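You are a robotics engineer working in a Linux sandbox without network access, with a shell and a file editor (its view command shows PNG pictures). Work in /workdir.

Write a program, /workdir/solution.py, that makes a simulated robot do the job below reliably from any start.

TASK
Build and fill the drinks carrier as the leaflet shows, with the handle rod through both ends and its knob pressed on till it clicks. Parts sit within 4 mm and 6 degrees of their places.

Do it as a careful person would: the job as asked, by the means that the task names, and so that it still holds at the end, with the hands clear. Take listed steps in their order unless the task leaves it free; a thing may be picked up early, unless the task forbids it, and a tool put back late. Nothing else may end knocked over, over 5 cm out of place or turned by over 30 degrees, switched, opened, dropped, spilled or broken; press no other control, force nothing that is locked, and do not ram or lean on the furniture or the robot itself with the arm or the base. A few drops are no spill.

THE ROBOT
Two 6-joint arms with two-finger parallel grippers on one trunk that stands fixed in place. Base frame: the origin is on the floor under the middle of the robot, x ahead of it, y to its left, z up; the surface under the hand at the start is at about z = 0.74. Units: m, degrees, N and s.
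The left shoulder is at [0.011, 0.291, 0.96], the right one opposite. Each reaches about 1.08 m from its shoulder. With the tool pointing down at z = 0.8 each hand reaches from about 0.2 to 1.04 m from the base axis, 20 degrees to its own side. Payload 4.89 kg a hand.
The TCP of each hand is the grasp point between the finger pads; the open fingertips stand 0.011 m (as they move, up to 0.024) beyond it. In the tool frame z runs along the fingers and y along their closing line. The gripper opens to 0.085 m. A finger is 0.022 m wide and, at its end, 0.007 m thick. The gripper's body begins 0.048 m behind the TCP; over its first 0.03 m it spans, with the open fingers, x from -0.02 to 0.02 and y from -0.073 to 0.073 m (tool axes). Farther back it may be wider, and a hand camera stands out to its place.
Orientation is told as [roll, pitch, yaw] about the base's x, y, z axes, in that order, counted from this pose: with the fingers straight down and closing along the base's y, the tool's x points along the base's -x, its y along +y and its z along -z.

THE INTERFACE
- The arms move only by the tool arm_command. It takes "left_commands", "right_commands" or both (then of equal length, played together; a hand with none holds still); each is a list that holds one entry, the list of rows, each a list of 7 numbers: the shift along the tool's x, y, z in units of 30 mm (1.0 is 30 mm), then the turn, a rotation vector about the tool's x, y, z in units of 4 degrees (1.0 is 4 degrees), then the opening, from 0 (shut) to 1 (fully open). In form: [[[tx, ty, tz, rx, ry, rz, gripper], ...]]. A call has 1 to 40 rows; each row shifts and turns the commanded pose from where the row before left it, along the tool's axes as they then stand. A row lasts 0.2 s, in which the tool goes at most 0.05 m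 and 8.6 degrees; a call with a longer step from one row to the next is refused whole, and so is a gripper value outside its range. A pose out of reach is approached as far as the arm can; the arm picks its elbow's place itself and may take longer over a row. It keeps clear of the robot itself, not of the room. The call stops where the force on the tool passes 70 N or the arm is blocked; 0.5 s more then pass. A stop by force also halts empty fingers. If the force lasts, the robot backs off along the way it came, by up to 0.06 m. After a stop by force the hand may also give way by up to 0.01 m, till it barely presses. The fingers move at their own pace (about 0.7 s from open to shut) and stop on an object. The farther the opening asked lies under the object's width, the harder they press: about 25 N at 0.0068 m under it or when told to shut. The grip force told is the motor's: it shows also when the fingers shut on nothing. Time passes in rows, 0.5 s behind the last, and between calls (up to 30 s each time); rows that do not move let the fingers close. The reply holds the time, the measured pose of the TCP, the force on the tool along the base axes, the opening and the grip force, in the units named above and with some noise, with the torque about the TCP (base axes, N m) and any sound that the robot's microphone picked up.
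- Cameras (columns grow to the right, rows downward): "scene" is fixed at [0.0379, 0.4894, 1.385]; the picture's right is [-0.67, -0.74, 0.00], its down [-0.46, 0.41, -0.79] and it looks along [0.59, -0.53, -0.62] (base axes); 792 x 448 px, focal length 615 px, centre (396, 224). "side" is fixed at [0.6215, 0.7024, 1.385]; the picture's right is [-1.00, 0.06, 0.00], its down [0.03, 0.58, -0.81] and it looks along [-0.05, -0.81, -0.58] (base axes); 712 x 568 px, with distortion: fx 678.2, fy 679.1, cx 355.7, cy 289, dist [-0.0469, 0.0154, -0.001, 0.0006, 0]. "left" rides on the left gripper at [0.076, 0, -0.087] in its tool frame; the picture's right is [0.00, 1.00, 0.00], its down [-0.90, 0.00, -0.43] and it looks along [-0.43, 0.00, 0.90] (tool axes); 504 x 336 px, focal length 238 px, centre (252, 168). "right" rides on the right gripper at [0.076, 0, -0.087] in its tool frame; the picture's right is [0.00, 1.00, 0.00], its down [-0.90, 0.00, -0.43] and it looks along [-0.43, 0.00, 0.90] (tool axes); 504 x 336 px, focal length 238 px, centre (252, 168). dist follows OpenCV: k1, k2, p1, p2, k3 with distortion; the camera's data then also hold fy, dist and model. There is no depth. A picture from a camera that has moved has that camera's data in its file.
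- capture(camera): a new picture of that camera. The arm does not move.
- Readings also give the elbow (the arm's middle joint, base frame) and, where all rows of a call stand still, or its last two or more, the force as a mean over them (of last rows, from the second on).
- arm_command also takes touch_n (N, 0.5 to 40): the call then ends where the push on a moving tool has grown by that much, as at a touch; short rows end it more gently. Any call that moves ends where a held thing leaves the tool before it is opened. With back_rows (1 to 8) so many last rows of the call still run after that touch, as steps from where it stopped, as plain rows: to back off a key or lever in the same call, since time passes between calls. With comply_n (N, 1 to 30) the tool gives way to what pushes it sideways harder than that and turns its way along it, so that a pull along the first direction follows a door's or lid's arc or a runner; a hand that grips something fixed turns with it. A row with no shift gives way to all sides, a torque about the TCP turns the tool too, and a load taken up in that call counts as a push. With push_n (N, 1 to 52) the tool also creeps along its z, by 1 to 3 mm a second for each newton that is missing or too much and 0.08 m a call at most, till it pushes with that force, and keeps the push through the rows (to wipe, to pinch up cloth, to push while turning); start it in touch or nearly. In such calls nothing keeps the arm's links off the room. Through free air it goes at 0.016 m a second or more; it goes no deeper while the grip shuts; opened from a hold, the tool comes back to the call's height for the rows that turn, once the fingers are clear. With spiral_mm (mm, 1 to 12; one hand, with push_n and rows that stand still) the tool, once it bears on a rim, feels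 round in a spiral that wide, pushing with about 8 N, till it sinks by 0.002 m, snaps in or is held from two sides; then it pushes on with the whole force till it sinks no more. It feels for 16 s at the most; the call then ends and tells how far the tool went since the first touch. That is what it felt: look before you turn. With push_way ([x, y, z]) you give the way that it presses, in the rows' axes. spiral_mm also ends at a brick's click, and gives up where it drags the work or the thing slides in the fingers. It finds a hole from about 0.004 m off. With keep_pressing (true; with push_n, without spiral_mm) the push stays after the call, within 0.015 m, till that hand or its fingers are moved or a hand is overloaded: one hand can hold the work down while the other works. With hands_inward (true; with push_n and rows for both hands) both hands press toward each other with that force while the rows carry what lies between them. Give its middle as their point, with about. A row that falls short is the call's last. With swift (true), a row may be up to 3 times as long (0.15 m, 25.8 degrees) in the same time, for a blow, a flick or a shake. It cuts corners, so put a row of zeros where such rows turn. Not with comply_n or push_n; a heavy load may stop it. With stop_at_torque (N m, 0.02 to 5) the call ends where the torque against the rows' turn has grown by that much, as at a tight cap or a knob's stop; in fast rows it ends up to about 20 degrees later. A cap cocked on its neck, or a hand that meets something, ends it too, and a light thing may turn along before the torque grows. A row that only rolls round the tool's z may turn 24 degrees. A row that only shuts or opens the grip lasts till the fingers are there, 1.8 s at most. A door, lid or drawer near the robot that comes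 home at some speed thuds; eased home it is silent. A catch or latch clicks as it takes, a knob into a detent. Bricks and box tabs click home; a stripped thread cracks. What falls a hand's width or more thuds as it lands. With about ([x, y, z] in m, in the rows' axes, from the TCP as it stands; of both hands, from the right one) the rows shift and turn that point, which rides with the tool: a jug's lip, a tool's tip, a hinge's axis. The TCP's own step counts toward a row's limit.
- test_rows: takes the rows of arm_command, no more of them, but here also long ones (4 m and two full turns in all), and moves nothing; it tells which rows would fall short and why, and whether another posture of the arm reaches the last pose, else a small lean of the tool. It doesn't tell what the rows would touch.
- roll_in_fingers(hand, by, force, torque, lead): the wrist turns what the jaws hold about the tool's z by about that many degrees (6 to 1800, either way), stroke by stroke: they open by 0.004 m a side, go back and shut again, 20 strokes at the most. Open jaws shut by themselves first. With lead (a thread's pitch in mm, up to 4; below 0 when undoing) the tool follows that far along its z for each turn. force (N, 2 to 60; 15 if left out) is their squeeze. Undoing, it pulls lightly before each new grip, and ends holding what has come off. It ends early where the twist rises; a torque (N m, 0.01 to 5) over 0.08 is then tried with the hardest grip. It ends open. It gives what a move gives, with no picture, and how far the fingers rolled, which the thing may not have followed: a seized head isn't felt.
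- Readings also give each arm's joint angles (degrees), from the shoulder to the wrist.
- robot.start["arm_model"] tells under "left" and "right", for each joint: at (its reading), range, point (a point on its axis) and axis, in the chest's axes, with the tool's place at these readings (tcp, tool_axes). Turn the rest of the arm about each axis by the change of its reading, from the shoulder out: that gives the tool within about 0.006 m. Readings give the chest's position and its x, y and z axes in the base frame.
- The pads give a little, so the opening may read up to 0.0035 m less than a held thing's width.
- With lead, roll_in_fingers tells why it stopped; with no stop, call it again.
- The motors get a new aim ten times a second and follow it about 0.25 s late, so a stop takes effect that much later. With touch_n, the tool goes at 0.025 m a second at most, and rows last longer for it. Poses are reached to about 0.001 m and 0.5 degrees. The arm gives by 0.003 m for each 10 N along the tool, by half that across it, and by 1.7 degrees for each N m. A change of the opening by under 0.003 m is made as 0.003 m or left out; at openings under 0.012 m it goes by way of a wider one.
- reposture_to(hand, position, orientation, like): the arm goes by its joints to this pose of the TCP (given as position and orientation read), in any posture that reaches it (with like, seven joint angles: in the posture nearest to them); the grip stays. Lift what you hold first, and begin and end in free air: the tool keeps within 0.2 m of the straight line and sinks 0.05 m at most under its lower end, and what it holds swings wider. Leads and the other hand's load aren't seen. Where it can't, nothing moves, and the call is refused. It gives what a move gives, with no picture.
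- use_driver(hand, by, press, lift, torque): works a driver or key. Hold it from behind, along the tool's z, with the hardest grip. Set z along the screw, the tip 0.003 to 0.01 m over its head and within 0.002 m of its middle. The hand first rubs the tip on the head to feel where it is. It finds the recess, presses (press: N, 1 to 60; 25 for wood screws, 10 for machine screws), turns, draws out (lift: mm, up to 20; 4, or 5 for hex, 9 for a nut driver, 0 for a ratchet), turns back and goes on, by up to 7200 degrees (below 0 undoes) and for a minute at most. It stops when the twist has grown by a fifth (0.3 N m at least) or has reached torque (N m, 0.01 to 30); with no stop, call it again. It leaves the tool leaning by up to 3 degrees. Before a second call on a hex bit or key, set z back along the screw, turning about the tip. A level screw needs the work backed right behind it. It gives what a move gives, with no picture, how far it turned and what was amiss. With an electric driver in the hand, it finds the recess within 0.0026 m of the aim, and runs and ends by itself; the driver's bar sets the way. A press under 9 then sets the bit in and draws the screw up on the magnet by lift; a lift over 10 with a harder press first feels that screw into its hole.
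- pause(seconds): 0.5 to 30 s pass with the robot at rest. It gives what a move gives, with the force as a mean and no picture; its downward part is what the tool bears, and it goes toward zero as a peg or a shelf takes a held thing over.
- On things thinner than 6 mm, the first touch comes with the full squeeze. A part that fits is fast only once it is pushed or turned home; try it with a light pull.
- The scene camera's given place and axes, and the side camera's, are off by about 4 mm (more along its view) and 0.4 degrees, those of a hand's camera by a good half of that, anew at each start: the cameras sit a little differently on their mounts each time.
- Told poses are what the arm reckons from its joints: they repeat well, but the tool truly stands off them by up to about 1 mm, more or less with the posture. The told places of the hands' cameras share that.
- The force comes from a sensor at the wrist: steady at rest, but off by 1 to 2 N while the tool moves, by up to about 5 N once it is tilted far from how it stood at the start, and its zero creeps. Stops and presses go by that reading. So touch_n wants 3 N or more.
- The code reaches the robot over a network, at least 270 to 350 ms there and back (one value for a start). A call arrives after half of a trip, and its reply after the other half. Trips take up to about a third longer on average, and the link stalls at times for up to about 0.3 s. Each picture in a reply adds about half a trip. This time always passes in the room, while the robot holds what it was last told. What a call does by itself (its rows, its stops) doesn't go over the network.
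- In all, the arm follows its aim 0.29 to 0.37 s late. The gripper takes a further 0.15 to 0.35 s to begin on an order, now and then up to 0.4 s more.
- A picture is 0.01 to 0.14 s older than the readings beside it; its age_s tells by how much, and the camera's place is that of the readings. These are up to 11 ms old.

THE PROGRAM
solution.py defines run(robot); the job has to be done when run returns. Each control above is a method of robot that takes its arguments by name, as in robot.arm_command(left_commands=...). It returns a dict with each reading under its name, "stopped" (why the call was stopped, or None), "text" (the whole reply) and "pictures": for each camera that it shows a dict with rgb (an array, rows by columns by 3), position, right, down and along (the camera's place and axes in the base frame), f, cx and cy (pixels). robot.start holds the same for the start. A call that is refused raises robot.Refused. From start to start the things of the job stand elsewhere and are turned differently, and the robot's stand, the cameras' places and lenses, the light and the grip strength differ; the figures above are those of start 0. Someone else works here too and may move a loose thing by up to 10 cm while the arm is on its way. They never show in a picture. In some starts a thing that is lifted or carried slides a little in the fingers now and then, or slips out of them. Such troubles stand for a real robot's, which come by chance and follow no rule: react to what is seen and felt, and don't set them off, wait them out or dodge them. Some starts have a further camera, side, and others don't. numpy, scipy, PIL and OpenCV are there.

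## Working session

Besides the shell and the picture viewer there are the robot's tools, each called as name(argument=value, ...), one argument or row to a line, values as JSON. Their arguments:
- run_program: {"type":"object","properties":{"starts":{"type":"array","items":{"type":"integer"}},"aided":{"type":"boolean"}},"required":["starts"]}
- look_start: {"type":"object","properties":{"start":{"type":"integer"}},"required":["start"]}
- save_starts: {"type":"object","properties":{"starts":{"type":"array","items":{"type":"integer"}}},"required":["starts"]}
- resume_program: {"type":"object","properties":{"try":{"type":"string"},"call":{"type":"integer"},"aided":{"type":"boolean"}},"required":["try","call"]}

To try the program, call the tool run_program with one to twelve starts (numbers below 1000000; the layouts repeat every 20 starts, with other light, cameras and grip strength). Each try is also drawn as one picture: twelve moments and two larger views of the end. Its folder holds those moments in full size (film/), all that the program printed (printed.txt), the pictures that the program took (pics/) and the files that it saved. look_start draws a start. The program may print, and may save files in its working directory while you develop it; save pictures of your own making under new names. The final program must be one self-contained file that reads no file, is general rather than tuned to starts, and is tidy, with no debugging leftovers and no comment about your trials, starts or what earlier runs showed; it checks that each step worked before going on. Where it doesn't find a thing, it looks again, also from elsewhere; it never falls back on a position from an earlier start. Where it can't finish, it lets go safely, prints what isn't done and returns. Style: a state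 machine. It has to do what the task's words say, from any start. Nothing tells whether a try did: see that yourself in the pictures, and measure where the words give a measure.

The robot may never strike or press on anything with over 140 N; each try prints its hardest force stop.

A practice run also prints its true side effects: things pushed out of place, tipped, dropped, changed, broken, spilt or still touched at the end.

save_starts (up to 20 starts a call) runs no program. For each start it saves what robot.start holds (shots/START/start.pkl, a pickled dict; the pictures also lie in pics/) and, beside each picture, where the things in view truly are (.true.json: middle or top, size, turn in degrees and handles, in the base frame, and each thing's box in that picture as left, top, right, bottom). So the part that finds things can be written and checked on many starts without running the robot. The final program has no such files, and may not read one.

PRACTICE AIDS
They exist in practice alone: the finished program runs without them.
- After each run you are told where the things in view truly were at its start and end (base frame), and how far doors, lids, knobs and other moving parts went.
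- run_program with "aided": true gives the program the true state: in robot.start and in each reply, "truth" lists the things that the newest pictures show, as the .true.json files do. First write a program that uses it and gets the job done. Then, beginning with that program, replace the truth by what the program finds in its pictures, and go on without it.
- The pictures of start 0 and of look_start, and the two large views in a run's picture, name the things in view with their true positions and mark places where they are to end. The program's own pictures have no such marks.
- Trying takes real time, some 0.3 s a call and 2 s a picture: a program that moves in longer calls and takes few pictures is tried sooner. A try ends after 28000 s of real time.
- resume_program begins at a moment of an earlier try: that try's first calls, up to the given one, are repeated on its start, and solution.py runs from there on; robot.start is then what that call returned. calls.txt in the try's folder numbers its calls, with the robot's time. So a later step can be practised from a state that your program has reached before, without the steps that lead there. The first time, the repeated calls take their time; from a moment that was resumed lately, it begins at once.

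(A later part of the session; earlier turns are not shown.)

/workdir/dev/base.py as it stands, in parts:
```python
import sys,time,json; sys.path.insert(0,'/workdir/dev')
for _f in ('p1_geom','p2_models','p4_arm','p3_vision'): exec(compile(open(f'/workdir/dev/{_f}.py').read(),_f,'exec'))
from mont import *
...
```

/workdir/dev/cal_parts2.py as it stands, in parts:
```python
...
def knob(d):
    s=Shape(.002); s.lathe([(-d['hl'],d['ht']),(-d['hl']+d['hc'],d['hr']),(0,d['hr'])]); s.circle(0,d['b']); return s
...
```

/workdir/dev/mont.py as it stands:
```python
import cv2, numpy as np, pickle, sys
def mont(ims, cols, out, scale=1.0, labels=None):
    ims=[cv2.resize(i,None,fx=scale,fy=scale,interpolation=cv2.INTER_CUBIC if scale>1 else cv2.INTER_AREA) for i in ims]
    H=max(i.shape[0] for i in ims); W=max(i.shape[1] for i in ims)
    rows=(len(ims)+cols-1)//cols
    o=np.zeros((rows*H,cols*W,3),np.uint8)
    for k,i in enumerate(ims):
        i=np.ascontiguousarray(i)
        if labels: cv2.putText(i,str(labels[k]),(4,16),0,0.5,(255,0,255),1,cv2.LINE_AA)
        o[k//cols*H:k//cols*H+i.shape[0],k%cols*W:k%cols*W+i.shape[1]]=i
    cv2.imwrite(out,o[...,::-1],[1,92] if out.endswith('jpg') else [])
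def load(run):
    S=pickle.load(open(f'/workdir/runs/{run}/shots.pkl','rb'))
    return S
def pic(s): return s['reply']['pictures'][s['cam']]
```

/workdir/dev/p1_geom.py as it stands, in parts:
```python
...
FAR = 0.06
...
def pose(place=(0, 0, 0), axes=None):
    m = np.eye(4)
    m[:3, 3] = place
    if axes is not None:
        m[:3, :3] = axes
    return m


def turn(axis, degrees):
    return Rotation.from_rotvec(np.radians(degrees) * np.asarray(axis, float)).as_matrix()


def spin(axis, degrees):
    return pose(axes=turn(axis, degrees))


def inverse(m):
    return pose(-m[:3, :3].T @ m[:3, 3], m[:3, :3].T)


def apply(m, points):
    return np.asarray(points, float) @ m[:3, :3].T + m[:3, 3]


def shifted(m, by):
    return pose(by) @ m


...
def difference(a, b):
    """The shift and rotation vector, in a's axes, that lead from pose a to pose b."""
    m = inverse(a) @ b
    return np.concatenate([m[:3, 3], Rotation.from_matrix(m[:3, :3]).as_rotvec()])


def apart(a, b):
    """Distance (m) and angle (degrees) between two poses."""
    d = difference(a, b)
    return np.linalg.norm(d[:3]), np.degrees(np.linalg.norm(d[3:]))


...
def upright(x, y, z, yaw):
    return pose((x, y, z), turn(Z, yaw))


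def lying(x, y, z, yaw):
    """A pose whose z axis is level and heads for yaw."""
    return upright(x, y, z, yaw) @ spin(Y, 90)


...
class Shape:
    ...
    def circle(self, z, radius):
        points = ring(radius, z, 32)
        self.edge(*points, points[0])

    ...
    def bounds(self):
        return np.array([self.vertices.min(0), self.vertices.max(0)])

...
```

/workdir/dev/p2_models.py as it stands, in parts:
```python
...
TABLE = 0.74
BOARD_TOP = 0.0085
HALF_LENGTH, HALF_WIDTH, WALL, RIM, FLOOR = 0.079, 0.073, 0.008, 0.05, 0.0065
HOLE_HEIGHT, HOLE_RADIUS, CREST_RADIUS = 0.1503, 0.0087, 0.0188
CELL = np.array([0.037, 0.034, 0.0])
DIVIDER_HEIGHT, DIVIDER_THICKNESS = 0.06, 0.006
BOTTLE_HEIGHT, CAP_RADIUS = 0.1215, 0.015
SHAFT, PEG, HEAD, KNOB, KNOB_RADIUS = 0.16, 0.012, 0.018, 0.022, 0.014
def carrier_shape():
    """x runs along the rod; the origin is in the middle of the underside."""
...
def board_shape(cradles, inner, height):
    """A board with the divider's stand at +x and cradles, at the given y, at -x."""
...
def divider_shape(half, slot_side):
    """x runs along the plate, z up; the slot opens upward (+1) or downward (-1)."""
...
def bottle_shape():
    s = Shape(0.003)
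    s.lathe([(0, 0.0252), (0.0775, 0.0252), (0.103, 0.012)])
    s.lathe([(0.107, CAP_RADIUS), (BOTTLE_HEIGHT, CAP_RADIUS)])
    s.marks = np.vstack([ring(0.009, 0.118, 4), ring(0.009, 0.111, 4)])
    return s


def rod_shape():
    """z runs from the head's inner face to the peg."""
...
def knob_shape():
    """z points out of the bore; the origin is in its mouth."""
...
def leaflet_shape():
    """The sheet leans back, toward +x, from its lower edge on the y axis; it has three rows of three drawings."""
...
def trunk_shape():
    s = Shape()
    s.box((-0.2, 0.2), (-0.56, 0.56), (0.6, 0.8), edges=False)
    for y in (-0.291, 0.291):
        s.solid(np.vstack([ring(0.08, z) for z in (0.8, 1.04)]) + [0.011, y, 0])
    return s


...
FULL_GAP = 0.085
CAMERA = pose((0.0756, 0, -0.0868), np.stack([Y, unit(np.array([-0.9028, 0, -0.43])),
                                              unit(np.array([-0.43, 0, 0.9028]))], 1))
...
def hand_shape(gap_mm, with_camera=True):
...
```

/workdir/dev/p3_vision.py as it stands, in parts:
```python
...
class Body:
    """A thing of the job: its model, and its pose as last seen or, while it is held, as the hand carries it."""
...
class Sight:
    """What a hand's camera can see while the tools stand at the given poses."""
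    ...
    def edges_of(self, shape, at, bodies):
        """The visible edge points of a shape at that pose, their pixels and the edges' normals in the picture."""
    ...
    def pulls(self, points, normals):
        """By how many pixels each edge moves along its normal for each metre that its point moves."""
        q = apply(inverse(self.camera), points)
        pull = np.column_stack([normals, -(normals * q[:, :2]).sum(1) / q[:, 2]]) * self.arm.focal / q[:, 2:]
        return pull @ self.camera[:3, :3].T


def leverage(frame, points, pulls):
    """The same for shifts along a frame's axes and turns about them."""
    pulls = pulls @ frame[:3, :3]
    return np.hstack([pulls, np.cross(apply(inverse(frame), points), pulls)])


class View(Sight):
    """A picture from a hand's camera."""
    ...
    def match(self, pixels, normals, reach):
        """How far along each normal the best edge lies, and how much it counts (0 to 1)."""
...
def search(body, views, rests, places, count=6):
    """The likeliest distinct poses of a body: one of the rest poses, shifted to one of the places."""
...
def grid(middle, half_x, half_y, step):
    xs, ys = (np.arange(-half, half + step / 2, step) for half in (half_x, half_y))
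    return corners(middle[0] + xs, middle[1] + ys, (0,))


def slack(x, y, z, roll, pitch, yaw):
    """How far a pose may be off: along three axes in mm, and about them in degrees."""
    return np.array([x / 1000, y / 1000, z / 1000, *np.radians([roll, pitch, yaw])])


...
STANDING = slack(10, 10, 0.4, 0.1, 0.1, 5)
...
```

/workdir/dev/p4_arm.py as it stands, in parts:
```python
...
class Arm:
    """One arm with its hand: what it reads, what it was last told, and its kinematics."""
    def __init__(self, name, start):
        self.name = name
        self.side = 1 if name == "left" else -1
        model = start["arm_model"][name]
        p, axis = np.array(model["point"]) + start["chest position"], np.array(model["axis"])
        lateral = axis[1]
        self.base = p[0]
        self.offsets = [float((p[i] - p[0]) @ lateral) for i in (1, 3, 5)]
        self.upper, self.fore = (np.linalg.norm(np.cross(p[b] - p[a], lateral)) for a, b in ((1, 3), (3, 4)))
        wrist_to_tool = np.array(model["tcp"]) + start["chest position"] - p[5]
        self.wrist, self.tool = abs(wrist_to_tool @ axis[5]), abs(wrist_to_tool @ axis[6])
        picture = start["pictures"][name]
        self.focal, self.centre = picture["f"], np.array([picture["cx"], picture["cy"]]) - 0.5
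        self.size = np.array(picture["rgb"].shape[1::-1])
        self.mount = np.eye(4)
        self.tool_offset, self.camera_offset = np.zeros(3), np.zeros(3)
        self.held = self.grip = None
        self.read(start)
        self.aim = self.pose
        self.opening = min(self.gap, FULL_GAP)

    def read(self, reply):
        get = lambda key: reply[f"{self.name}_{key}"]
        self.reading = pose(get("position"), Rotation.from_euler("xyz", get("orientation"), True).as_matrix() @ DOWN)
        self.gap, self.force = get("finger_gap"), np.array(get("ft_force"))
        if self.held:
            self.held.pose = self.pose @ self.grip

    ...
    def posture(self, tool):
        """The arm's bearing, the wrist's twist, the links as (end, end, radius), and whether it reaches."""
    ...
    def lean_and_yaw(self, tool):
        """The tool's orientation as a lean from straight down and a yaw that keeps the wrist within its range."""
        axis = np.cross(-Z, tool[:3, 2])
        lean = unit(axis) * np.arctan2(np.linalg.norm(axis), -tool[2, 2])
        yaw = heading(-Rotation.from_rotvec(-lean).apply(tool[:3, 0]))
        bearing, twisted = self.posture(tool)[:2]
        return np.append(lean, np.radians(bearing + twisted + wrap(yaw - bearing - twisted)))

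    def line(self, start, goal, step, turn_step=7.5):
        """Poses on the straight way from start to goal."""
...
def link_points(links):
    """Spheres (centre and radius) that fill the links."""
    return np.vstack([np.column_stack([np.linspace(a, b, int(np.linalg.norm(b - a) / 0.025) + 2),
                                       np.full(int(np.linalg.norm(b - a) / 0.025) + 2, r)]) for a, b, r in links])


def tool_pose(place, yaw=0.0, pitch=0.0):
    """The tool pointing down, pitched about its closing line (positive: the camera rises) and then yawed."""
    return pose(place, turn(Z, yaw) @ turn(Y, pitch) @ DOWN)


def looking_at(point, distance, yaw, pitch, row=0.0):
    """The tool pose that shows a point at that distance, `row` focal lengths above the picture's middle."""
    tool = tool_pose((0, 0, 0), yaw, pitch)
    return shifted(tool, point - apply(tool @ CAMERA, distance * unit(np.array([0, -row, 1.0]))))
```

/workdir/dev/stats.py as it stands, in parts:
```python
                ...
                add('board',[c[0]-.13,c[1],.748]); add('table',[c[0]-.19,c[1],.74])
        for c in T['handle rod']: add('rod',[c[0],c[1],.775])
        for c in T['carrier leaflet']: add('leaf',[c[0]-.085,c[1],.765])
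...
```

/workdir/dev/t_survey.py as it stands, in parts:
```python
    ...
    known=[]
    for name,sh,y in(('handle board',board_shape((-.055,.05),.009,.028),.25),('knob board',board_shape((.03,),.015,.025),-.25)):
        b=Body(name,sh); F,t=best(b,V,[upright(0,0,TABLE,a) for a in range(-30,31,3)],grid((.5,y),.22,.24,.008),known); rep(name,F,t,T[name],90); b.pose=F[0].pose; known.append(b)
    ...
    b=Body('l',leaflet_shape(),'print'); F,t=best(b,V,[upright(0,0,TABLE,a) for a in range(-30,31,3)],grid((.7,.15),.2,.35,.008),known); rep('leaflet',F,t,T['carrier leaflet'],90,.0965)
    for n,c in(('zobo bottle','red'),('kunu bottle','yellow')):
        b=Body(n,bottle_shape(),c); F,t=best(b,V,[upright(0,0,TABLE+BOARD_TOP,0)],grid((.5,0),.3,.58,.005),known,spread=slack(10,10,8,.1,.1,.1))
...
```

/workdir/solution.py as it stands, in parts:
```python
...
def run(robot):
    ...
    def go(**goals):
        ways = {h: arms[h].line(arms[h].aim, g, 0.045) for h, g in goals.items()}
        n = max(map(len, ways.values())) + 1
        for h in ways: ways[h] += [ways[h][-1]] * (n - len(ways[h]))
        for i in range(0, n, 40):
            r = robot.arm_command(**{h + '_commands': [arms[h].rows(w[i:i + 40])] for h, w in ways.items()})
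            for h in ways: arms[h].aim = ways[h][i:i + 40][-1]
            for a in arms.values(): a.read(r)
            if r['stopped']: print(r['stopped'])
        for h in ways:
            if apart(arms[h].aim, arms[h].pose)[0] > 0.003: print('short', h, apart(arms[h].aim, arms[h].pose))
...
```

```bash
cd /workdir/dev; cat > p5_cell.py <<'E'


# ---------------------------------------------------------------- moving and looking

OVERHEAD = TABLE + 0.185
ARM_ROOM = 0.035
HELD = slack(8, 0.7, 8, 0.7, 8, 0.7)


class Trouble(Exception):
    """A step did not work; the message tells why."""


class Workcell:
    """The two arms among the bodies."""

    def __init__(self, robot, bodies):
        self.robot, self.bodies = robot, bodies
        self.arms = [Arm(name, robot.start) for name in ("left", "right")]
        self.heard = ""

    def other(self, arm):
        return self.arms[arm is self.arms[0]]

    def known(self, *but):
        return [b for b in self.bodies if b.pose is not None and b not in but]

    def skin(self, arm, tool, gap, ignore=()):
        points = hand_shape(round(1000 * gap)).skin
        if arm.held and arm.held not in ignore:
            points = np.vstack([points, apply(arm.grip, arm.held.shape.skin)])
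        return apply(tool, points)

    def clearance(self, arm, tool, gap, ignore=()):
        """How far the arm, with its hand and load, stays from the table and the bodies; -1 out of reach."""
        _, _, links, reaches = arm.posture(tool)
        if not reaches:
            return -1.0
        skin, spheres = self.skin(arm, tool, gap, ignore), link_points(links[:3])
        points, radii = np.vstack([skin, spheres[:, :3]]), np.append(np.zeros(len(skin)), spheres[:, 3] + 0.01)
        return min((points[:, 2] - radii).min() - TABLE,
                   *(b.shape.clearance(apply(inverse(b.pose), points), radii) for b in self.known(arm.held, *ignore)))

    def spacing(self, arm, tool, beside=None):
        """How far the arm stays from the other one, whose tool stands where it is or at `beside`."""
        other = self.other(arm)
        tools = {arm: tool, other: other.pose if beside is None else beside}
        spheres = {a: link_points(a.posture(t)[2]) for a, t in tools.items()}
        a, b = spheres.values()
        gaps = [(np.linalg.norm(a[:, None, :3] - b[:, :3], axis=2) - a[:, None, 3] - b[:, 3]).min()]
        for one, two in ((arm, other), (other, arm)):
            skin = self.skin(one, tools[one], one.gap)[::3]
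            points, radii = np.vstack([skin, spheres[one][:, :3]]), np.append(np.zeros(len(skin)), spheres[one][:, 3])
            gaps.append(hand_shape(round(1000 * two.gap)).clearance(apply(inverse(tools[two]), points), radii))
        return min(gaps)

    def play(self, ways, **options):
        """Runs arms along their ways, which are lists of poses. Returns why the robot stopped, or None."""
        count, stopped = max(map(len, ways.values())), None
        for first in range(0, count, 40):
            piece = {arm: (way + way[-1:] * count)[first:min(first + 40, count)] for arm, way in ways.items()}
            reply = self.robot.arm_command(**{f"{a.name}_commands": [a.rows(way)] for a, way in piece.items()}, **options)
            stopped = reply["stopped"]
            self.heard += reply["text"]
            for arm in self.arms:
                arm.read(reply)
            for arm, way in piece.items():
                arm.aim = arm.pose if stopped else way[-1]
            for arm in self.arms:
                if arm.held and arm.gap < arm.held.width - 0.0045:
                    lost, arm.held = arm.held, None
                    lost.pose = None
                    raise Trouble(f"the {lost.name} slipped out of the fingers")
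            if stopped:
                break
        return stopped

    def glide(self, ways):
        """A move through free air."""
        stopped = self.play({arm: way + way[-1:] for arm, way in ways.items()})
        for arm, way in ways.items():
            distance, angle = apart(arm.pose, way[-1])
            if distance > 0.0015 or angle > 0.7:
                arm.aim = arm.pose
            if stopped or distance > 0.012 or angle > 3:
                raise Trouble(f"the {arm.name} arm fell short ({stopped})")

    def move(self, arm, goal, step=0.02):
        self.glide({arm: arm.line(arm.aim, goal, step)})

    def settle(self, arm, goal):
        """Goes to a near goal and takes out what the readings show it to be missed by."""
        self.move(arm, goal, 0.012)
        for _ in range(2):
            distance, angle = apart(arm.pose, goal)
            if distance > 0.0005 or angle > 0.25:
                arm.aim = arm.pose
                self.glide({arm: [goal]})

    def feel(self, arm, goal, step=0.0015, force=4):
        """Goes slowly toward the goal till the tool touches something. Returns why it stopped, or None."""
        return self.play({arm: arm.line(arm.aim, goal, step, 3)}, touch_n=force)

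    def fingers(self, arm, opening):
        arm.opening = opening
        self.play({arm: [arm.aim]})

    def route(self, arm, goal):
        """A clear way up, across above everything loose, and down to the goal; None if there is none."""
        gap, step = max(arm.gap, arm.opening), 0.03 if arm.held else 0.045
        floor = max(at[2, 3] + max(0, OVERHEAD - self.skin(arm, at, gap)[:, 2].min()) for at in (arm.aim, goal))
        for height in np.arange(floor, max(floor, 1.22) + 0.01, 0.05):
            stops = [arm.aim] + [shifted(at, Z * (height - at[2, 3])) for at in (arm.aim, goal)] + [goal]
            legs = [arm.line(a, b, step) for a, b in zip(stops, stops[1:])]
            if all(self.spacing(arm, at) > ARM_ROOM - 0.015 and self.clearance(arm, at, gap) > least
                   for leg, least in zip(legs, (-0.5, 0.014, 0.002)) for at in leg):
                return legs[0] + legs[0][-1:] + legs[1] + legs[1][-1:] + legs[2]
        return None

    def travel(self, arm, goal):
        way = self.route(arm, goal)
        if way is None:
            self.park(self.other(arm))
            way = self.route(arm, goal)
        if way is None:
            raise Trouble(f"there is no clear way for the {arm.name} arm")
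        self.glide({arm: way})

    def park(self, arm):
        goal = tool_pose((0.4, 0.5 * arm.side, 1.12))
        if apart(arm.pose, goal)[0] > 0.01:
            way = self.route(arm, goal)
            if way is None:
                raise Trouble(f"the {arm.name} arm cannot get away")
            self.glide({arm: way})

    def make_room(self, arm, tools):
        if min(self.spacing(arm, tool) for tool in tools) < ARM_ROOM:
            self.park(self.other(arm))

    def snap(self, arm):
        return View(self.robot.capture(camera=arm.name)["pictures"][arm.name], arm, self.arms)

    def observe(self, arm, body, spread, axes, views=(), count=1):
        """Takes pictures from the free places that, with the given views, tell most about the body's pose."""
        other, others = self.other(arm), self.known(body)
        marks = apply(inverse(axes) @ body.pose, body.shape.bounds)
        moves = np.vstack([np.hstack([np.eye(3), np.cross(mark, np.eye(3))]) for mark in marks])

        def information(sight):
            points, _, normals = sight.edges_of(body.shape, body.pose, others)
            rows = leverage(axes, points, sight.pulls(points, normals))
            return rows.T @ rows

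        middle = apply(body.pose, body.shape.bounds.mean(0))
        options = [looking_at(middle, distance, yaw, pitch, 0.2) for distance in (0.24, 0.32)
                   for yaw in range(-180, 180, 30) for pitch in (-40, -20, 0, 20)]
        options = [(tool, information(Sight(arm, {arm: tool, other: other.pose}))) for tool in options
                   if self.skin(arm, tool, arm.gap)[:, 2].min() > TABLE + 0.15
                   and self.clearance(arm, tool, arm.gap) > 0.03 and self.spacing(arm, tool) > ARM_ROOM + 0.015]
        gathered, taken = np.diag(1 / spread ** 2) + sum(map(information, views)), []
        while options and len(taken) < count:
            options.sort(key=lambda o: -np.trace(moves @ np.linalg.inv(gathered + o[1]) @ moves.T)
                         * (1 + apart(arm.aim, o[0])[1] / 180))
            tool, gain = options.pop()
            way = self.route(arm, tool)
            if way and self.in_reach(arm, way):
                self.glide({arm: way})
                taken.append(self.snap(arm))
                gathered = gathered + gain
        return list(views) + taken

    def in_reach(self, arm, way):
        """Asks the robot whether it would follow this way."""
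        some = way[::-1][::len(way) // 40 + 1][::-1]
        return "every row is in reach" in self.robot.test_rows(**{f"{arm.name}_commands": [arm.rows(some)]})["text"]
E
cat > p6_job.py <<'E'


# ---------------------------------------------------------------- the parts and their places

Entry = collections.namedtuple("Entry", "back yaw look")
Plan = collections.namedtuple("Plan", "arm grasp seat")


class Part(Body):
    """A thing to be built in.

    turns: the poses in which it looks the same. grips: (tool pose in its frame, cost). seats: its possible
    poses in the carrier. entry: the stops on its way in, as a distance back from the seat along `way`.
    """

    def __init__(self, name, shape, colour, width, opening, turns, grips, seats, way, entry):
        super().__init__(name, shape, colour)
        self.width, self.opening, self.turns, self.grips = width, opening, turns, grips
        self.seats, self.way, self.entry = seats, way, entry
        self.seat = None
        self.tries = 0

    def before(self, seat, entry):
        return seat @ pose(-entry.back * self.way, turn(Z, entry.yaw))


def rolls(step):
    return [spin(Z, angle) for angle in range(0, 360, step)]


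def divider(name, half, slot_side, yaw, entry):
    grips = [(tool_pose((-offset, 0, 0.035), 0, pitch), 0.005 * abs(pitch) + 5 * abs(offset))
             for pitch in (0, -12, 12, 20, 28, 36) for offset in np.arange(-0.04, 0.041, 0.01)]
    return Part(name, divider_shape(half, slot_side), "wood", DIVIDER_THICKNESS, 0.015, rolls(180), grips,
                [upright(0, 0, FLOOR + DIVIDER_HEIGHT / 2, yaw)], -Z, entry)


def bottle(name, colour, diagonal):
    return Part(name, bottle_shape(), colour, 2 * CAP_RADIUS, 0.046, rolls(30),
                [(tool_pose((0, 0, BOTTLE_HEIGHT + 0.003)), 0)],
                [pose(k * CELL * [1, diagonal, 0] + FLOOR * Z) for k in (-1, 1)], -Z,
                [Entry(0.18, 0, True), Entry(0.07, 0, False)])


def axial(name, shape, along, above, offset, entry):
    """The rod or the knob; `offset` is its seat in the rod's frame."""
    grips = [(spin(Y, -90) @ tool_pose((along, 0, above), yaw), 0.002 * yaw) for yaw in (0, 180)]
    seats = [lying(-k * HALF_LENGTH, 0, HOLE_HEIGHT, 90 - 90 * k) @ offset for k in (-1, 1)]
    return Part(name, shape, "wood", 2 * KNOB_RADIUS, 0.042, rolls(15), grips, seats, Z, entry)


KNOB_ON_ROD = pose(SHAFT * Z, turn(X, 180))


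# ---------------------------------------------------------------- the job

class Job(Workcell):
    """The state machine: each state does one step, checks it and returns the next state."""

    def __init__(self, robot):
        self.carrier = Body("carrier", carrier_shape())
        self.leaflet = Body("leaflet", leaflet_shape(), "print")
        self.handle_board = Body("handle board", board_shape((-0.055, 0.05), 0.009, 0.028))
        self.knob_board = Body("knob board", board_shape((0.03,), 0.015, 0.025))
        self.short = divider("short divider", 0.064, 1, 90, [Entry(0.18, 0, True), Entry(0.055, 0, False)])
        self.long = divider("long divider", 0.0697, -1, 0,
                            [Entry(0.18, 15, True), Entry(0.072, 15, False), Entry(0.072, 0, False)])
        self.bottles = [bottle("zobo bottle", "red", 1) for _ in "ab"] + [bottle("kunu bottle", "yellow", -1) for _ in "ab"]
        self.rod = axial("handle rod", rod_shape(), -0.014, 0.006, np.eye(4),
                         [Entry(SHAFT + PEG + 0.02, 0, True), Entry(0.034, 0, True)])
        self.knob = axial("end knob", knob_shape(), -0.0125, 0.019, KNOB_ON_ROD, [Entry(PEG + 0.018, 0, True)])
        self.parts = [self.short, self.long, *self.bottles, self.rod, self.knob]
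        trunk = Body("trunk", trunk_shape())
        trunk.pose = np.eye(4)
        super().__init__(robot, [trunk, self.carrier, self.leaflet, self.handle_board, self.knob_board, *self.parts])
        self.part = self.plan = None

    # -------- finding things

    def find(self, body, views, rests, places, least=0.45, spread=STANDING):
        fits = [fit(body, guess, views, self.known(body), spread) for guess in search(body, views, rests, places)]
        taken = [b.pose[:3, 3] for b in self.known(body) if b.name == body.name]
        fits = [f for f in fits if f.support > least and all(np.linalg.norm(f.pose[:3, 3] - p) > 0.03 for p in taken)]
        if not fits:
            raise Trouble(f"the {body.name} is not to be seen")
        body.pose = max(fits, key=lambda f: f.support * f.count ** 0.25).pose

    def refit(self, body, views, spread=STANDING, axes=None, least=0.45):
        """Takes the body's pose from the views, if they show it about where it was."""
        found = fit(body, body.pose, views, self.known(body), spread, axes)
        if found.support < least or found.count < 20:
            raise Trouble(f"the {body.name} is not where it was")
        body.pose = found.pose

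    def refit_carrier(self, views):
        self.refit(self.carrier, views)
        for part in self.parts:
            if part.seat is not None:
                part.pose = self.carrier.pose @ part.seat

    # -------- planning

    def free_seats(self, part):
        if part is self.knob:
            return [self.rod.seat @ KNOB_ON_ROD]
        taken = [p.seat[:3, 3] for p in self.parts if p.seat is not None and p.name == part.name]
        return [s for s in part.seats if all(np.linalg.norm(s[:3, 3] - t) > 0.02 for t in taken)]

    def awkwardness(self, arm, tool):
        lean = np.degrees(np.arccos(np.clip(-tool[2, 2], -1, 1)))
        return 0.003 * lean + 0.0005 * abs(arm.posture(tool)[1]) - 0.5 * arm.side * tool[1, 3]

    def best(self, arm, part, options, tools_of):
        """The option whose tool poses are clear and least awkward, with its cost."""
        chosen = (np.inf, None)
        for cost, option in sorted(((self.awkwardness(arm, tools_of(o)[0]), o) for o in options), key=lambda c: c[0]):
            if cost >= chosen[0]:
                break
            room = FAR
            for tool, gap in itertools.product(tools_of(option), (part.opening, part.width)):
                if room > 0:
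                    room = min(room, self.clearance(arm, tool, gap, [part]))
            cost += max(0, 1 - room / 0.008)
            if room > 0 and cost < chosen[0]:
                chosen = (cost, option)
        return chosen

    def best_seat(self, arm, part, grip):
        def tools_of(seat):
            at = self.carrier.pose @ seat
            return [at @ grip] + [part.before(at, entry) @ grip for entry in part.entry]

        return self.best(arm, part, [seat @ t for seat in self.free_seats(part) for t in part.turns], tools_of)

    def make_plan(self, part, arms):
        """The arm, the grasp and the seat that suit each other best."""
        chosen = (np.inf, None)
        for arm, (grip, cost) in itertools.product(arms, part.grips):
            pick_cost, grasp = self.best(arm, part, [part.pose @ t @ grip for t in part.turns],
                                         lambda tool: [shifted(tool, Z * up) for up in (0, 0.02, 0.05, 0.1)])
            if grasp is not None:
                seat_cost, seat = self.best_seat(arm, part, grip)
                if cost + pick_cost + seat_cost < chosen[0]:
                    chosen = (cost + pick_cost + seat_cost, Plan(arm, inverse(part.pose) @ grasp, seat))
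        if chosen[1] is None:
            raise Trouble(f"no grip suits the {part.name}")
        return chosen[1]

    # -------- states

    def survey(self):
        views = []
        self.glide({arm: arm.line(arm.aim, shifted(arm.aim, Z * max(0, 1.15 - arm.aim[2, 3])), 0.045) for arm in self.arms})
        for x, y, pitch in ((0.52, 0.22, 25), (0.45, 0.2, -5)):
            self.glide({arm: arm.line(arm.aim, tool_pose((x, y * arm.side, 1.2), 0, pitch), 0.045) for arm in self.arms})
            views += [self.snap(arm) for arm in self.arms]
        level = [upright(0, 0, TABLE, yaw) for yaw in range(-30, 31, 3)]
        self.find(self.handle_board, views, level, grid((0.5, 0.25), 0.22, 0.24, 0.008))
        self.find(self.knob_board, views, level, grid((0.5, -0.25), 0.22, 0.24, 0.008))
        self.find(self.carrier, views, [upright(0, 0, TABLE, yaw) for yaw in range(0, 180, 6)], grid((0.5, 0), 0.22, 0.25, 0.008))
        self.find(self.leaflet, views, level, grid((0.7, 0.15), 0.2, 0.35, 0.008))
        self.short.pose = self.knob_board.pose @ upright(0.11, 0, BOARD_TOP + DIVIDER_HEIGHT / 2, 90)
        self.long.pose = self.handle_board.pose @ upright(0.11, 0, BOARD_TOP + DIVIDER_HEIGHT / 2, 90)
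        self.rod.pose = self.handle_board.pose @ lying(-0.1, 0.078, 0.031, -90)
        self.knob.pose = self.knob_board.pose @ lying(-0.1, 0.041, 0.031, 90)
        for part in self.bottles:
            self.find(part, views, [pose((0, 0, TABLE + BOARD_TOP))], grid((0.5, 0), 0.3, 0.58, 0.005))
        return self.calibrate

    def calibrate(self):
        """Each hand looks at the carrier from around it, to learn how its camera sits and how the arms differ."""
        middle = apply(self.carrier.pose, 0.085 * Z)
        for arm in self.arms:
            self.park(self.other(arm))
            views = []
            for yaw, pitch, distance in ((-110, 20, 0.26), (-20, -8, 0.27), (70, 20, 0.26), (0, 12, 0.34)):
                way = self.route(arm, looking_at(middle, distance, yaw * arm.side, pitch, 0.15))
                if way and self.in_reach(arm, way):
                    self.glide({arm: way})
                    views.append(self.snap(arm))
            others = self.known(self.carrier)
            found = fit(self.carrier, self.carrier.pose, views, others, slide=14, calibrate=[arm])
            found = fit(self.carrier, found.pose, views, others, slack(10, 10, 1, 0.1, 0.1, 5), slide=0, calibrate=[arm])
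            if found.support < 0.6 or len(views) < 3:
                raise Trouble("the cameras could not be matched with the carrier")
            if arm is self.arms[0]:
                self.carrier.pose = shifted(found.pose, Z * (TABLE - found.pose[2, 3]))
            arm.camera_offset = (self.carrier.pose - found.pose)[:3, 3]
            arm.tool_offset = arm.camera_offset + np.mean([(v.told - v.tool @ CAMERA)[:3, 3] for v in views], axis=0)
            arm.aim = arm.pose
        return self.choose

    def choose(self):
        self.part = next((part for part in self.parts if part.seat is None), None)
        return self.fetch if self.part else self.finish

    def fetch(self):
        part = self.part
        arm, grasp, _ = self.make_plan(part, self.arms)
        tool = part.pose @ grasp
        arm.opening = FULL_GAP
        self.make_room(arm, [tool])
        self.travel(arm, shifted(tool, Z * (OVERHEAD + 0.025 - tool[2, 3])))
        views = [self.snap(arm)]
        self.refit(part, views)
        self.plan = self.make_plan(part, [arm])
        arm.opening = part.opening
        self.travel(arm, shifted(part.pose @ self.plan.grasp, 0.04 * Z))
        self.refit(part, views + [self.snap(arm)])
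        tool = part.pose @ self.plan.grasp
        self.settle(arm, shifted(tool, 0.035 * Z))
        if self.feel(arm, tool, 0.003):
            raise Trouble(f"the fingers met something at the {part.name}")
        self.fingers(arm, 0)
        if not -0.004 < arm.gap - part.width < 0.002:
            raise Trouble(f"the fingers missed the {part.name}")
        arm.held, arm.grip = part, inverse(self.plan.grasp)
        self.move(arm, shifted(tool, 0.04 * Z), 0.008)
        return self.carry

    def carry(self):
        part, (arm, _, seat) = self.part, self.plan
        aim_for = lambda entry: part.before(self.carrier.pose @ seat, entry) @ inverse(arm.grip)
        self.make_room(arm, [aim_for(entry) for entry in part.entry])
        self.travel(arm, aim_for(part.entry[0]))
        for entry in part.entry:
            if entry is not part.entry[0] and self.feel(arm, aim_for(entry), 0.004):
                raise Trouble(f"the {part.name} met something on its way in")
            if entry.look:
                views = self.observe(self.other(arm), part, HELD, arm.pose, [self.snap(arm)])
                self.refit_carrier(views)
                self.refit(part, views, HELD, arm.pose)
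                arm.grip = inverse(arm.pose) @ part.pose
                self.make_room(arm, [aim_for(e) for e in part.entry] + [aim_for(Entry(0, 0, False))])
                self.settle(arm, aim_for(entry))
        if part is self.knob:
            return self.finish
        self.settle(arm, aim_for(entry))
        self.feel(arm, aim_for(Entry(0 if part is self.rod else -0.002, 0, False)))
        short = -apply(inverse(self.carrier.pose @ seat), part.pose[:3, 3]) @ part.way
        if short > 0.0025:
            raise Trouble(f"the {part.name} stuck {1000 * short:.0f} mm short of its seat")
        return self.release

    def release(self):
        part, (arm, _, seat) = self.part, self.plan
        arm.held = None
        self.fingers(arm, part.opening)
        self.move(arm, shifted(arm.pose, Z * max(0.08, OVERHEAD + 0.04 - arm.pose[2, 3])), 0.015)
        arm.aim = arm.pose
        self.fingers(arm, FULL_GAP)
        part.seat = seat
        views = [self.snap(arm)]
        self.refit_carrier(views)
        self.refit(part, views, slack(3, 3, 3, 3, 3, 3))
        return self.choose

    def finish(self):
        return None


def run(robot):
    job = Job(robot)
    state = job.survey
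    while state:
        try:
            state = state()
        except Trouble as trouble:
            print(trouble)
            return
E
cat > dbg.py <<'E'


# ================================================================ DEBUG (development only)
import pickle, time
np.set_printoptions(precision=1, suppress=True, linewidth=200)
_D = dict(n=0, calls=0, truth=None, fits=[], t=0, last={}, k=0)
def _mm(v): return np.round(np.asarray(v) * 1000, 1)
def _log(*a): print(f"[{_D['calls']} {_D['t']:.0f}s]", *a)
class _Robot:
    def __init__(s, r): s.r = r; s.start = r.start; s.Refused = r.Refused; s.seen(r.start)
    def seen(s, reply):
        if reply.get('truth'):
            _D['truth'] = reply['truth']
    def __getattr__(s, name):
        f = getattr(s.r, name)
        def call(**k):
            reply = f(**k); _D['calls'] += 1; _D['t'] = reply.get('time', _D['t']); s.seen(reply)
            if name == 'test_rows' and 'every row is in reach' not in reply['text']: _log('TEST', reply['text'][:300])
            if name == 'arm_command':
                h = 'left' if 'left_commands' in k else 'right'
                extra = [l for l in reply['text'].splitlines() if not l.startswith(('left_', 'right_', 'time', 'chest'))]
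                if reply['stopped'] or 'touch_n' in k or extra:
                    _log('  move', h, {a: b for a, b in k.items() if 'commands' not in a}, 'F', reply[h + '_ft_force'], 'gap', reply[h + '_finger_gap'], ' | '.join(extra)[:260])
            return reply
        return call
_fit = fit
def fit(body, guess, views, others, *a, **k):
    f = _fit(body, guess, views, others, *a, **k)
    _D['fits'].append((body.name, guess, f, views, [(b.shape, b.pose) for b in others], body.shape))
    return f
def _centre(name, shape, at): return apply(at, shape.bounds.mean(0))
def _report(body):
    name, guess, f, views, others, shape = _D['fits'][-1]
    d = difference(guess, f.pose); txt = ''
    ts = [t for t in (_D['truth'] or []) if t['name'].endswith(name)]
    if ts:
        c = _centre(name, shape, f.pose); t = min(ts, key=lambda t: np.linalg.norm(c - t['centre']))
        txt = f"err {_mm(c - t['centre'])} tilt {t['tilt']}"
    _log(f"  fit#{_D['k']} {name} {f.support:.2f}/{f.count} moved {_mm(d[:3])} {np.degrees(d[3:])}", txt)
    ims = []
    for v in views:
        B = [Body('', s) for s, _ in others]
        for b, (_, p) in zip(B, others): b.pose = p
        im = cv2.resize((255 * (v.rgb / 255.) ** .75).astype(np.uint8), None, fx=1.25, fy=1.25, interpolation=cv2.INTER_CUBIC)
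        P, uv, n = v.edges_of(shape, f.pose, B)
        if len(P):
            off, w = v.match(uv, n, 1.5)
            for p, ww, o in zip(uv, w, off):
                cv2.circle(im, tuple(np.round(((p + .5) * 1.25 - .5) * 16).astype(int).tolist()), 12, (0, 0, 255) if ww > .2 and abs(o) < 1 else (255, 0, 255), -1, cv2.LINE_AA, 4)
        ims.append(im)
    cv2.imwrite(f"f{_D['k']:03d}.jpg", np.hstack(ims[-3:])[..., ::-1]); _D['k'] += 1
def _wrap(cls, name, before=None, after=None):
    f = getattr(cls, name)
    def g(self, *a, **k):
        if before: before(self, *a, **k)
        r = None
        try:
            r = f(self, *a, **k); return r
        finally:
            if after: after(self, r, *a, **k)
    g.__name__ = name
    setattr(cls, name, g)
_wrap(Job, 'refit', after=lambda s, r, body, *a, **k: _report(body))
def _plan(s, r, part, *a):
    if r:
        t = part.pose @ r.grasp
        _log('  plan', r.arm.name, 'grasp', _mm(r.grasp[:3, 3]), np.degrees(r.arm.lean_and_yaw(t)), 'room', _mm(s.clearance(r.arm, t, part.opening, [part])), 'seat', _mm(r.seat[:3, 3]))
_wrap(Job, 'make_plan', after=_plan)
for _n in [n for n in 'survey calibrate choose fetch carry insert back_rod press release verify recover relocate finish give_up'.split() if hasattr(Job, n)]:
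    if _n != 'choose': _wrap(Job, _n, before=lambda s, n=_n: _log(n.upper(), s.part.name if s.part else '', f'cpu {time.process_time():.0f}'))
_run = run
def run(robot):
    _run(_Robot(robot))
E
cat > build.sh <<'E'
#!/bin/bash
cd /workdir/dev
cat p1_geom.py p2_models.py p4_arm.py p3_vision.py p5_cell.py p6_job.py > ../solution.py
[ "$1" = clean ] || cat dbg.py >> ../solution.py
cd ..; python -c "import solution"; rm -rf __pycache__
E
chmod +x build.sh; ./build.sh; sed -i "s/'p3_vision')/'p3_vision','p5_cell','p6_job')/" base.py
cat > t_plan.py <<'E'
from base import *
class R: pass
def job_of(s):
    r=R(); r.start=pickle.load(open(f'/workdir/shots/{s}/start.pkl','rb')); j=Job(r)
    S=load(f'00{5 if s<10 else 6}_start{s}'); T={}
    for x in S:
        for t in x['reply']['truth']: T.setdefault(t['name'],{})[tuple(t['centre'])]=t
    T={k:list(v.values()) for k,v in T.items()}
    up=lambda t,dy,z=TABLE: upright(*t['centre'][:2],z,t['yaw']+dy)
    j.carrier.pose=up(T['drinks carrier'][0],0); j.leaflet.pose=up(T['carrier leaflet'][0],90)@pose((-.0965,0,0))
    j.handle_board.pose=up(T['handle board'][0],90); j.knob_board.pose=up(T['knob board'][0],90)
    j.short.pose=up(T['short divider'][0],0,.7785); j.long.pose=up(T['long divider'][0],0,.7785)
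    for b,t in zip(j.bottles,T['zobo bottle']+T['kunu bottle']): b.pose=up(t,0,.7485)
    j.rod.pose=j.handle_board.pose @ lying(-0.1, 0.078, 0.031, -90); j.knob.pose=j.knob_board.pose @ lying(-0.1, 0.041, 0.031, 90)
    return j
if __name__=='__main__':
  for s in map(int,sys.argv[1:]):
    j=job_of(s); txt=''; t0=time.time()
    for p in j.parts:
        try: pl=j.make_plan(p,j.arms)
        except Trouble as e: txt+=f' | {e}'; p.seat=p.seats[0]; p.pose=j.carrier.pose@p.seat; continue
        a=pl.arm; t=p.pose@pl.grasp; r1=min(j.clearance(a,shifted(t,Z*u),g,[p]) for u in(0,.02,.05) for g in(p.opening,p.width))
        G=min((tt@pl.grasp for tt in p.turns),key=lambda g:min(np.abs(g-gg).max() for gg,_ in p.grips))
        at=j.carrier.pose@pl.seat; r2=min(j.clearance(a,x@G,p.opening,[p]) for x in [at]+[p.before(at,e) for e in p.entry])
        lean=np.degrees(np.arccos(min(1,-(at@G)[2,2])))
        if p not in j.bottles or min(r1,r2)<.008: txt+=f' | {p.name[:5]} {a.name[0]} {r1*1000:.0f}/{r2*1000:.0f} o{G[0,3]*1000:.0f} l{lean:.0f}'
        p.seat=pl.seat; p.pose=at
    print(s,txt,f'{time.time()-t0:.0f}s')
E
python t_plan.py 0 1 2 3 4 5 6 7 8 9 > ../tmp/o1.txt & python t_plan.py 10 11 12 13 14 15 16 17 18 19; wait; cat ../tmp/o1.txt
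```

```text
10  | short r 29/6 o0 l0 | long  l 26/9 o-40 l20 | handl l 5/3 o-6 l0 | end k r 1/4 o-19 l0 10s
11  | short l 22/9 o-40 l12 | long  l 26/9 o-40 l20 | handl l 5/3 o-6 l0 | end k l 1/4 o-19 l0 10s
12  | short l 16/6 o0 l0 | long  l 20/9 o-40 l20 | handl l 5/3 o-6 l0 | end k r 1/4 o-19 l0 8s
13  | short r 29/6 o0 l0 | long  l 26/9 o-40 l20 | handl l 5/3 o-6 l0 | end k r 1/4 o-19 l0 11s
14  | short r 29/6 o0 l0 | long  l 8/5 o-30 l0 | handl l 5/3 o-6 l0 | end k r 1/4 o-19 l0 9s
15  | short r 29/6 o0 l0 | long  l 25/9 o-40 l20 | handl r 5/3 o-6 l0 | end k r 1/4 o-19 l0 11s
16  | short r 15/6 o0 l0 | long  l 19/9 o-40 l20 | handl r 5/3 o-6 l0 | end k r 1/4 o-19 l0 11s
17  | short r 29/6 o0 l0 | long  l 26/9 o-40 l20 | handl l 5/3 o-6 l0 | end k r 1/4 o-19 l0 11s
18  | short r 14/6 o-10 l0 | long  l 26/9 o-40 l20 | handl l 5/3 o-6 l0 | end k l 1/4 o-19 l0 10s
19  | short r 19/6 o0 l0 | long  l 26/9 o-40 l20 | handl l 5/3 o-6 l0 | end k r 1/4 o-19 l0 10s
0  | short r 29/6 o0 l0 | long  l 26/9 o-40 l20 | handl l 5/3 o-6 l0 | end k r 1/4 o-19 l0 9s
1  | short r 29/6 o0 l0 | long  l 26/9 o-40 l20 | handl l 5/3 o-6 l0 | end k r 1/4 o-19 l0 10s
2  | short r 29/6 o0 l0 | long  l 26/9 o-40 l20 | handl r 5/3 o-6 l0 | end k l 1/4 o-19 l0 11s
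3  | short r 29/6 o0 l0 | long  l 21/9 o-40 l20 | handl l 5/3 o-6 l0 | end k r 1/4 o-19 l0 11s
4  | short r 29/6 o0 l0 | long  l 26/9 o-40 l20 | handl l 5/3 o-6 l0 | end k r 1/4 o-19 l0 10s
5  | short r 29/6 o0 l0 | long  l 26/9 o-40 l20 | handl r 5/3 o-6 l0 | end k r 1/4 o-19 l0 11s
6  | short r 16/6 o0 l0 | long  l 13/9 o-40 l20 | handl l 5/3 o-6 l0 | end k r 1/4 o-19 l0 10s
7  | short r 29/6 o0 l0 | long  l 15/9 o-40 l20 | handl l 5/3 o-6 l0 | end k r 1/4 o-19 l0 12s
8  | short r 29/6 o0 l0 | long  l 26/9 o-40 l20 | handl l 5/3 o-6 l0 | end k r 1/4 o-19 l0 12s
9  | short r 29/6 o0 l0 | long  l 9/9 o-40 l20 | handl l 5/3 o-6 l0 | end k r 1/4 o-19 l0 11s
```

run_program(
  starts=[8],
  aided=true,
)

```text
start 8: the program ran to its end; ended at 108 s after 44 calls; force stops 0; side effects: none; picture: runs/007_start8/film.png
truly, at the start (base frame, m): drinks carrier middle [0.544, 0.008, 0.824], turned 0.0 degrees; short divider middle [0.611, -0.247, 0.779], turned -87.0 degrees; long divider middle [0.588, 0.277, 0.779], turned -81.0 degrees; zobo bottle middle [0.447, 0.344, 0.81], turned 177.0 degrees; zobo bottle middle [0.466, 0.25, 0.81], turned -37.0 degrees; kunu bottle middle [0.487, -0.206, 0.81], turned -140.0 degrees; kunu bottle middle [0.478, -0.315, 0.81], turned 29.0 degrees; handle rod middle [0.38, 0.243, 0.771], turned 9.0 degrees; end knob middle [0.397, -0.229, 0.771], turned 4.0 degrees; handle board middle [0.48, 0.259, 0.754], turned -81.0 degrees; knob board middle [0.501, -0.254, 0.753], turned -87.0 degrees; carrier leaflet middle [0.798, 0.219, 0.873], turned -85.0 degrees
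truly, at the end (base frame, m): drinks carrier middle [0.544, 0.008, 0.824], turned 0.0 degrees; short divider middle [0.611, -0.247, 0.779], turned -87.0 degrees; long divider middle [0.588, 0.277, 0.779], turned -81.0 degrees; zobo bottle middle [0.447, 0.344, 0.81], turned 177.0 degrees; zobo bottle middle [0.466, 0.25, 0.81], turned -37.0 degrees; kunu bottle middle [0.487, -0.206, 0.81], turned -140.0 degrees; kunu bottle middle [0.478, -0.315, 0.81], turned 29.0 degrees; handle rod middle [0.38, 0.243, 0.771], turned 9.0 degrees; end knob middle [0.397, -0.229, 0.771], turned 4.0 degrees; knob board middle [0.501, -0.254, 0.753], turned -87.0 degrees
0.0853 left joints allow a turn about the tool's z of: [260.0, -90.0]
[19 44s]   move left {} F [0.4, 0.1, 0.2] gap 0.0853 left joints allow a turn about the tool's z of: [200.0, -150.0]
[21 50s]   move left {} F [-0.3, -0.4, -0.1] gap 0.0853 left joints allow a turn about the tool's z of: [140.0, -210.0]
[23 57s]   move right {} F [-1.0, 0.8, -0.9] gap 0.0853 right joints allow a turn about the tool's z of: [240.0, -100.0]
[26 63s]   move right {} F [0.2, 0.6, 0.8] gap 0.0853 right joints allow a turn about the tool's z of: [160.0, -180.0]
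[29 69s]   move right {} F [0.0, -0.1, 1.0] gap 0.0853 right joints allow a turn about the tool's z of: [80.0, -260.0]
[32 74s]   move right {} F [-0.4, 0.3, -1.1] gap 0.0853 right joints allow a turn about the tool's z of: [150.0, -200.0]
[33 74s] FETCH short divider cpu 12
[33 74s]   plan right grasp [ 0.  0. 35.] [ 0.  -0.   0.  93.2] room 28.8 seat [ 0.   0.  36.5]
[34 87s]   move right {} F [-0.7, 0.5, 0.4] gap 0.0853 right joints allow a turn about the tool's z of: [260.0, -80.0]
[35 87s]   fit#0 short divider 0.93/173 moved [ 2.3 -0.1  0. ] [-0.  -0.   0.1] err [ 0.1  1.2 -0. ] tilt 0
[35 87s]   plan right grasp [ 0.  0. 35.] [ 0.  -0.   0.  93.3] room 28.8 seat [ 0.   0.  36.5]
[36 94s]   move right {} F [-0.1, 0.4, 0.8] gap 0.0151 right joints allow a turn about the tool's z of: [260.0, -80.0]
[37 94s]   fit#1 short divider 0.93/323 moved [-0.6 -0.1 -0. ] [0.  0.  0.1] err [ 0.2  0.5 -0. ] tilt 0
[38 96s]   move right {} F [-0.3, 0.5, 0.4] gap 0.0151 right joints allow a turn about the tool's z of: [260.0, -80.0]
[39 98s]   move right {} F [-0.6, 1.1, 0.0] gap 0.0151 right joints allow a turn about the tool's z of: [260.0, -80.0]
[40 99s]   move right {} F [-0.2, 0.6, 0.0] gap 0.0151 right joints allow a turn about the tool's z of: [260.0, -80.0]
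[41 103s]   move right {'touch_n': 4} F [0.0, 0.6, 0.4] gap 0.0151 right joints allow a turn about the tool's z of: [260.0, -80.0]
[42 104s]   move right {} F [-0.3, 0.2, 0.2] gap 0.0061 right joints allow a turn about the tool's z of: [260.0, -80.0]
[43 106s]   move right {} F [-0.2, 0.7, -0.7] gap 0.0061 right joints allow a turn about the tool's z of: [260.0, -80.0]
[43 106s] CARRY short divider cpu 22
[44 108s]   move right {} F [0.4, 0.1, -0.3] gap 0.0 right joints allow a turn about the tool's z of: [260.0, -80.0] | stopped in row 5 (right hand): the held thing left the tool; the commanded pose is now the measured one
the short divider slipped out of the fingers
```

```bash
cd /workdir; sed -i "s/if not l.startswith(('left_', 'right_', 'time', 'chest'))/if not l.startswith(('left_', 'right_', 'time', 'chest')) and 'joints allow' not in l/" dev/dbg.py; ls runs/007_start8 runs/007_start8/film; cd runs/007_start8; python - <<'E'
import sys; sys.path.insert(0,'/workdir/dev')
from mont import *
import glob
fs=['f000.jpg','f001.jpg']+sorted(glob.glob('film/*'))[-4:]
mont([cv2.imread(f)[...,::-1] for f in fs],3,'/workdir/tmp/a.jpg',0.8,fs)
E
```

```text
runs/007_start8:
calls.txt
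f000.jpg
f001.jpg
film
film.png
pics
printed.txt
solution.py

runs/007_start8/film:
00_0s.png
01_7s.png
02_27s.png
03_33s.png
04_44s.png
05_50s.png
06_63s.png
07_69s.png
08_87s.png
09_94s.png
10_108s.png
11_108s.png
```

View /workdir/tmp/a.jpg

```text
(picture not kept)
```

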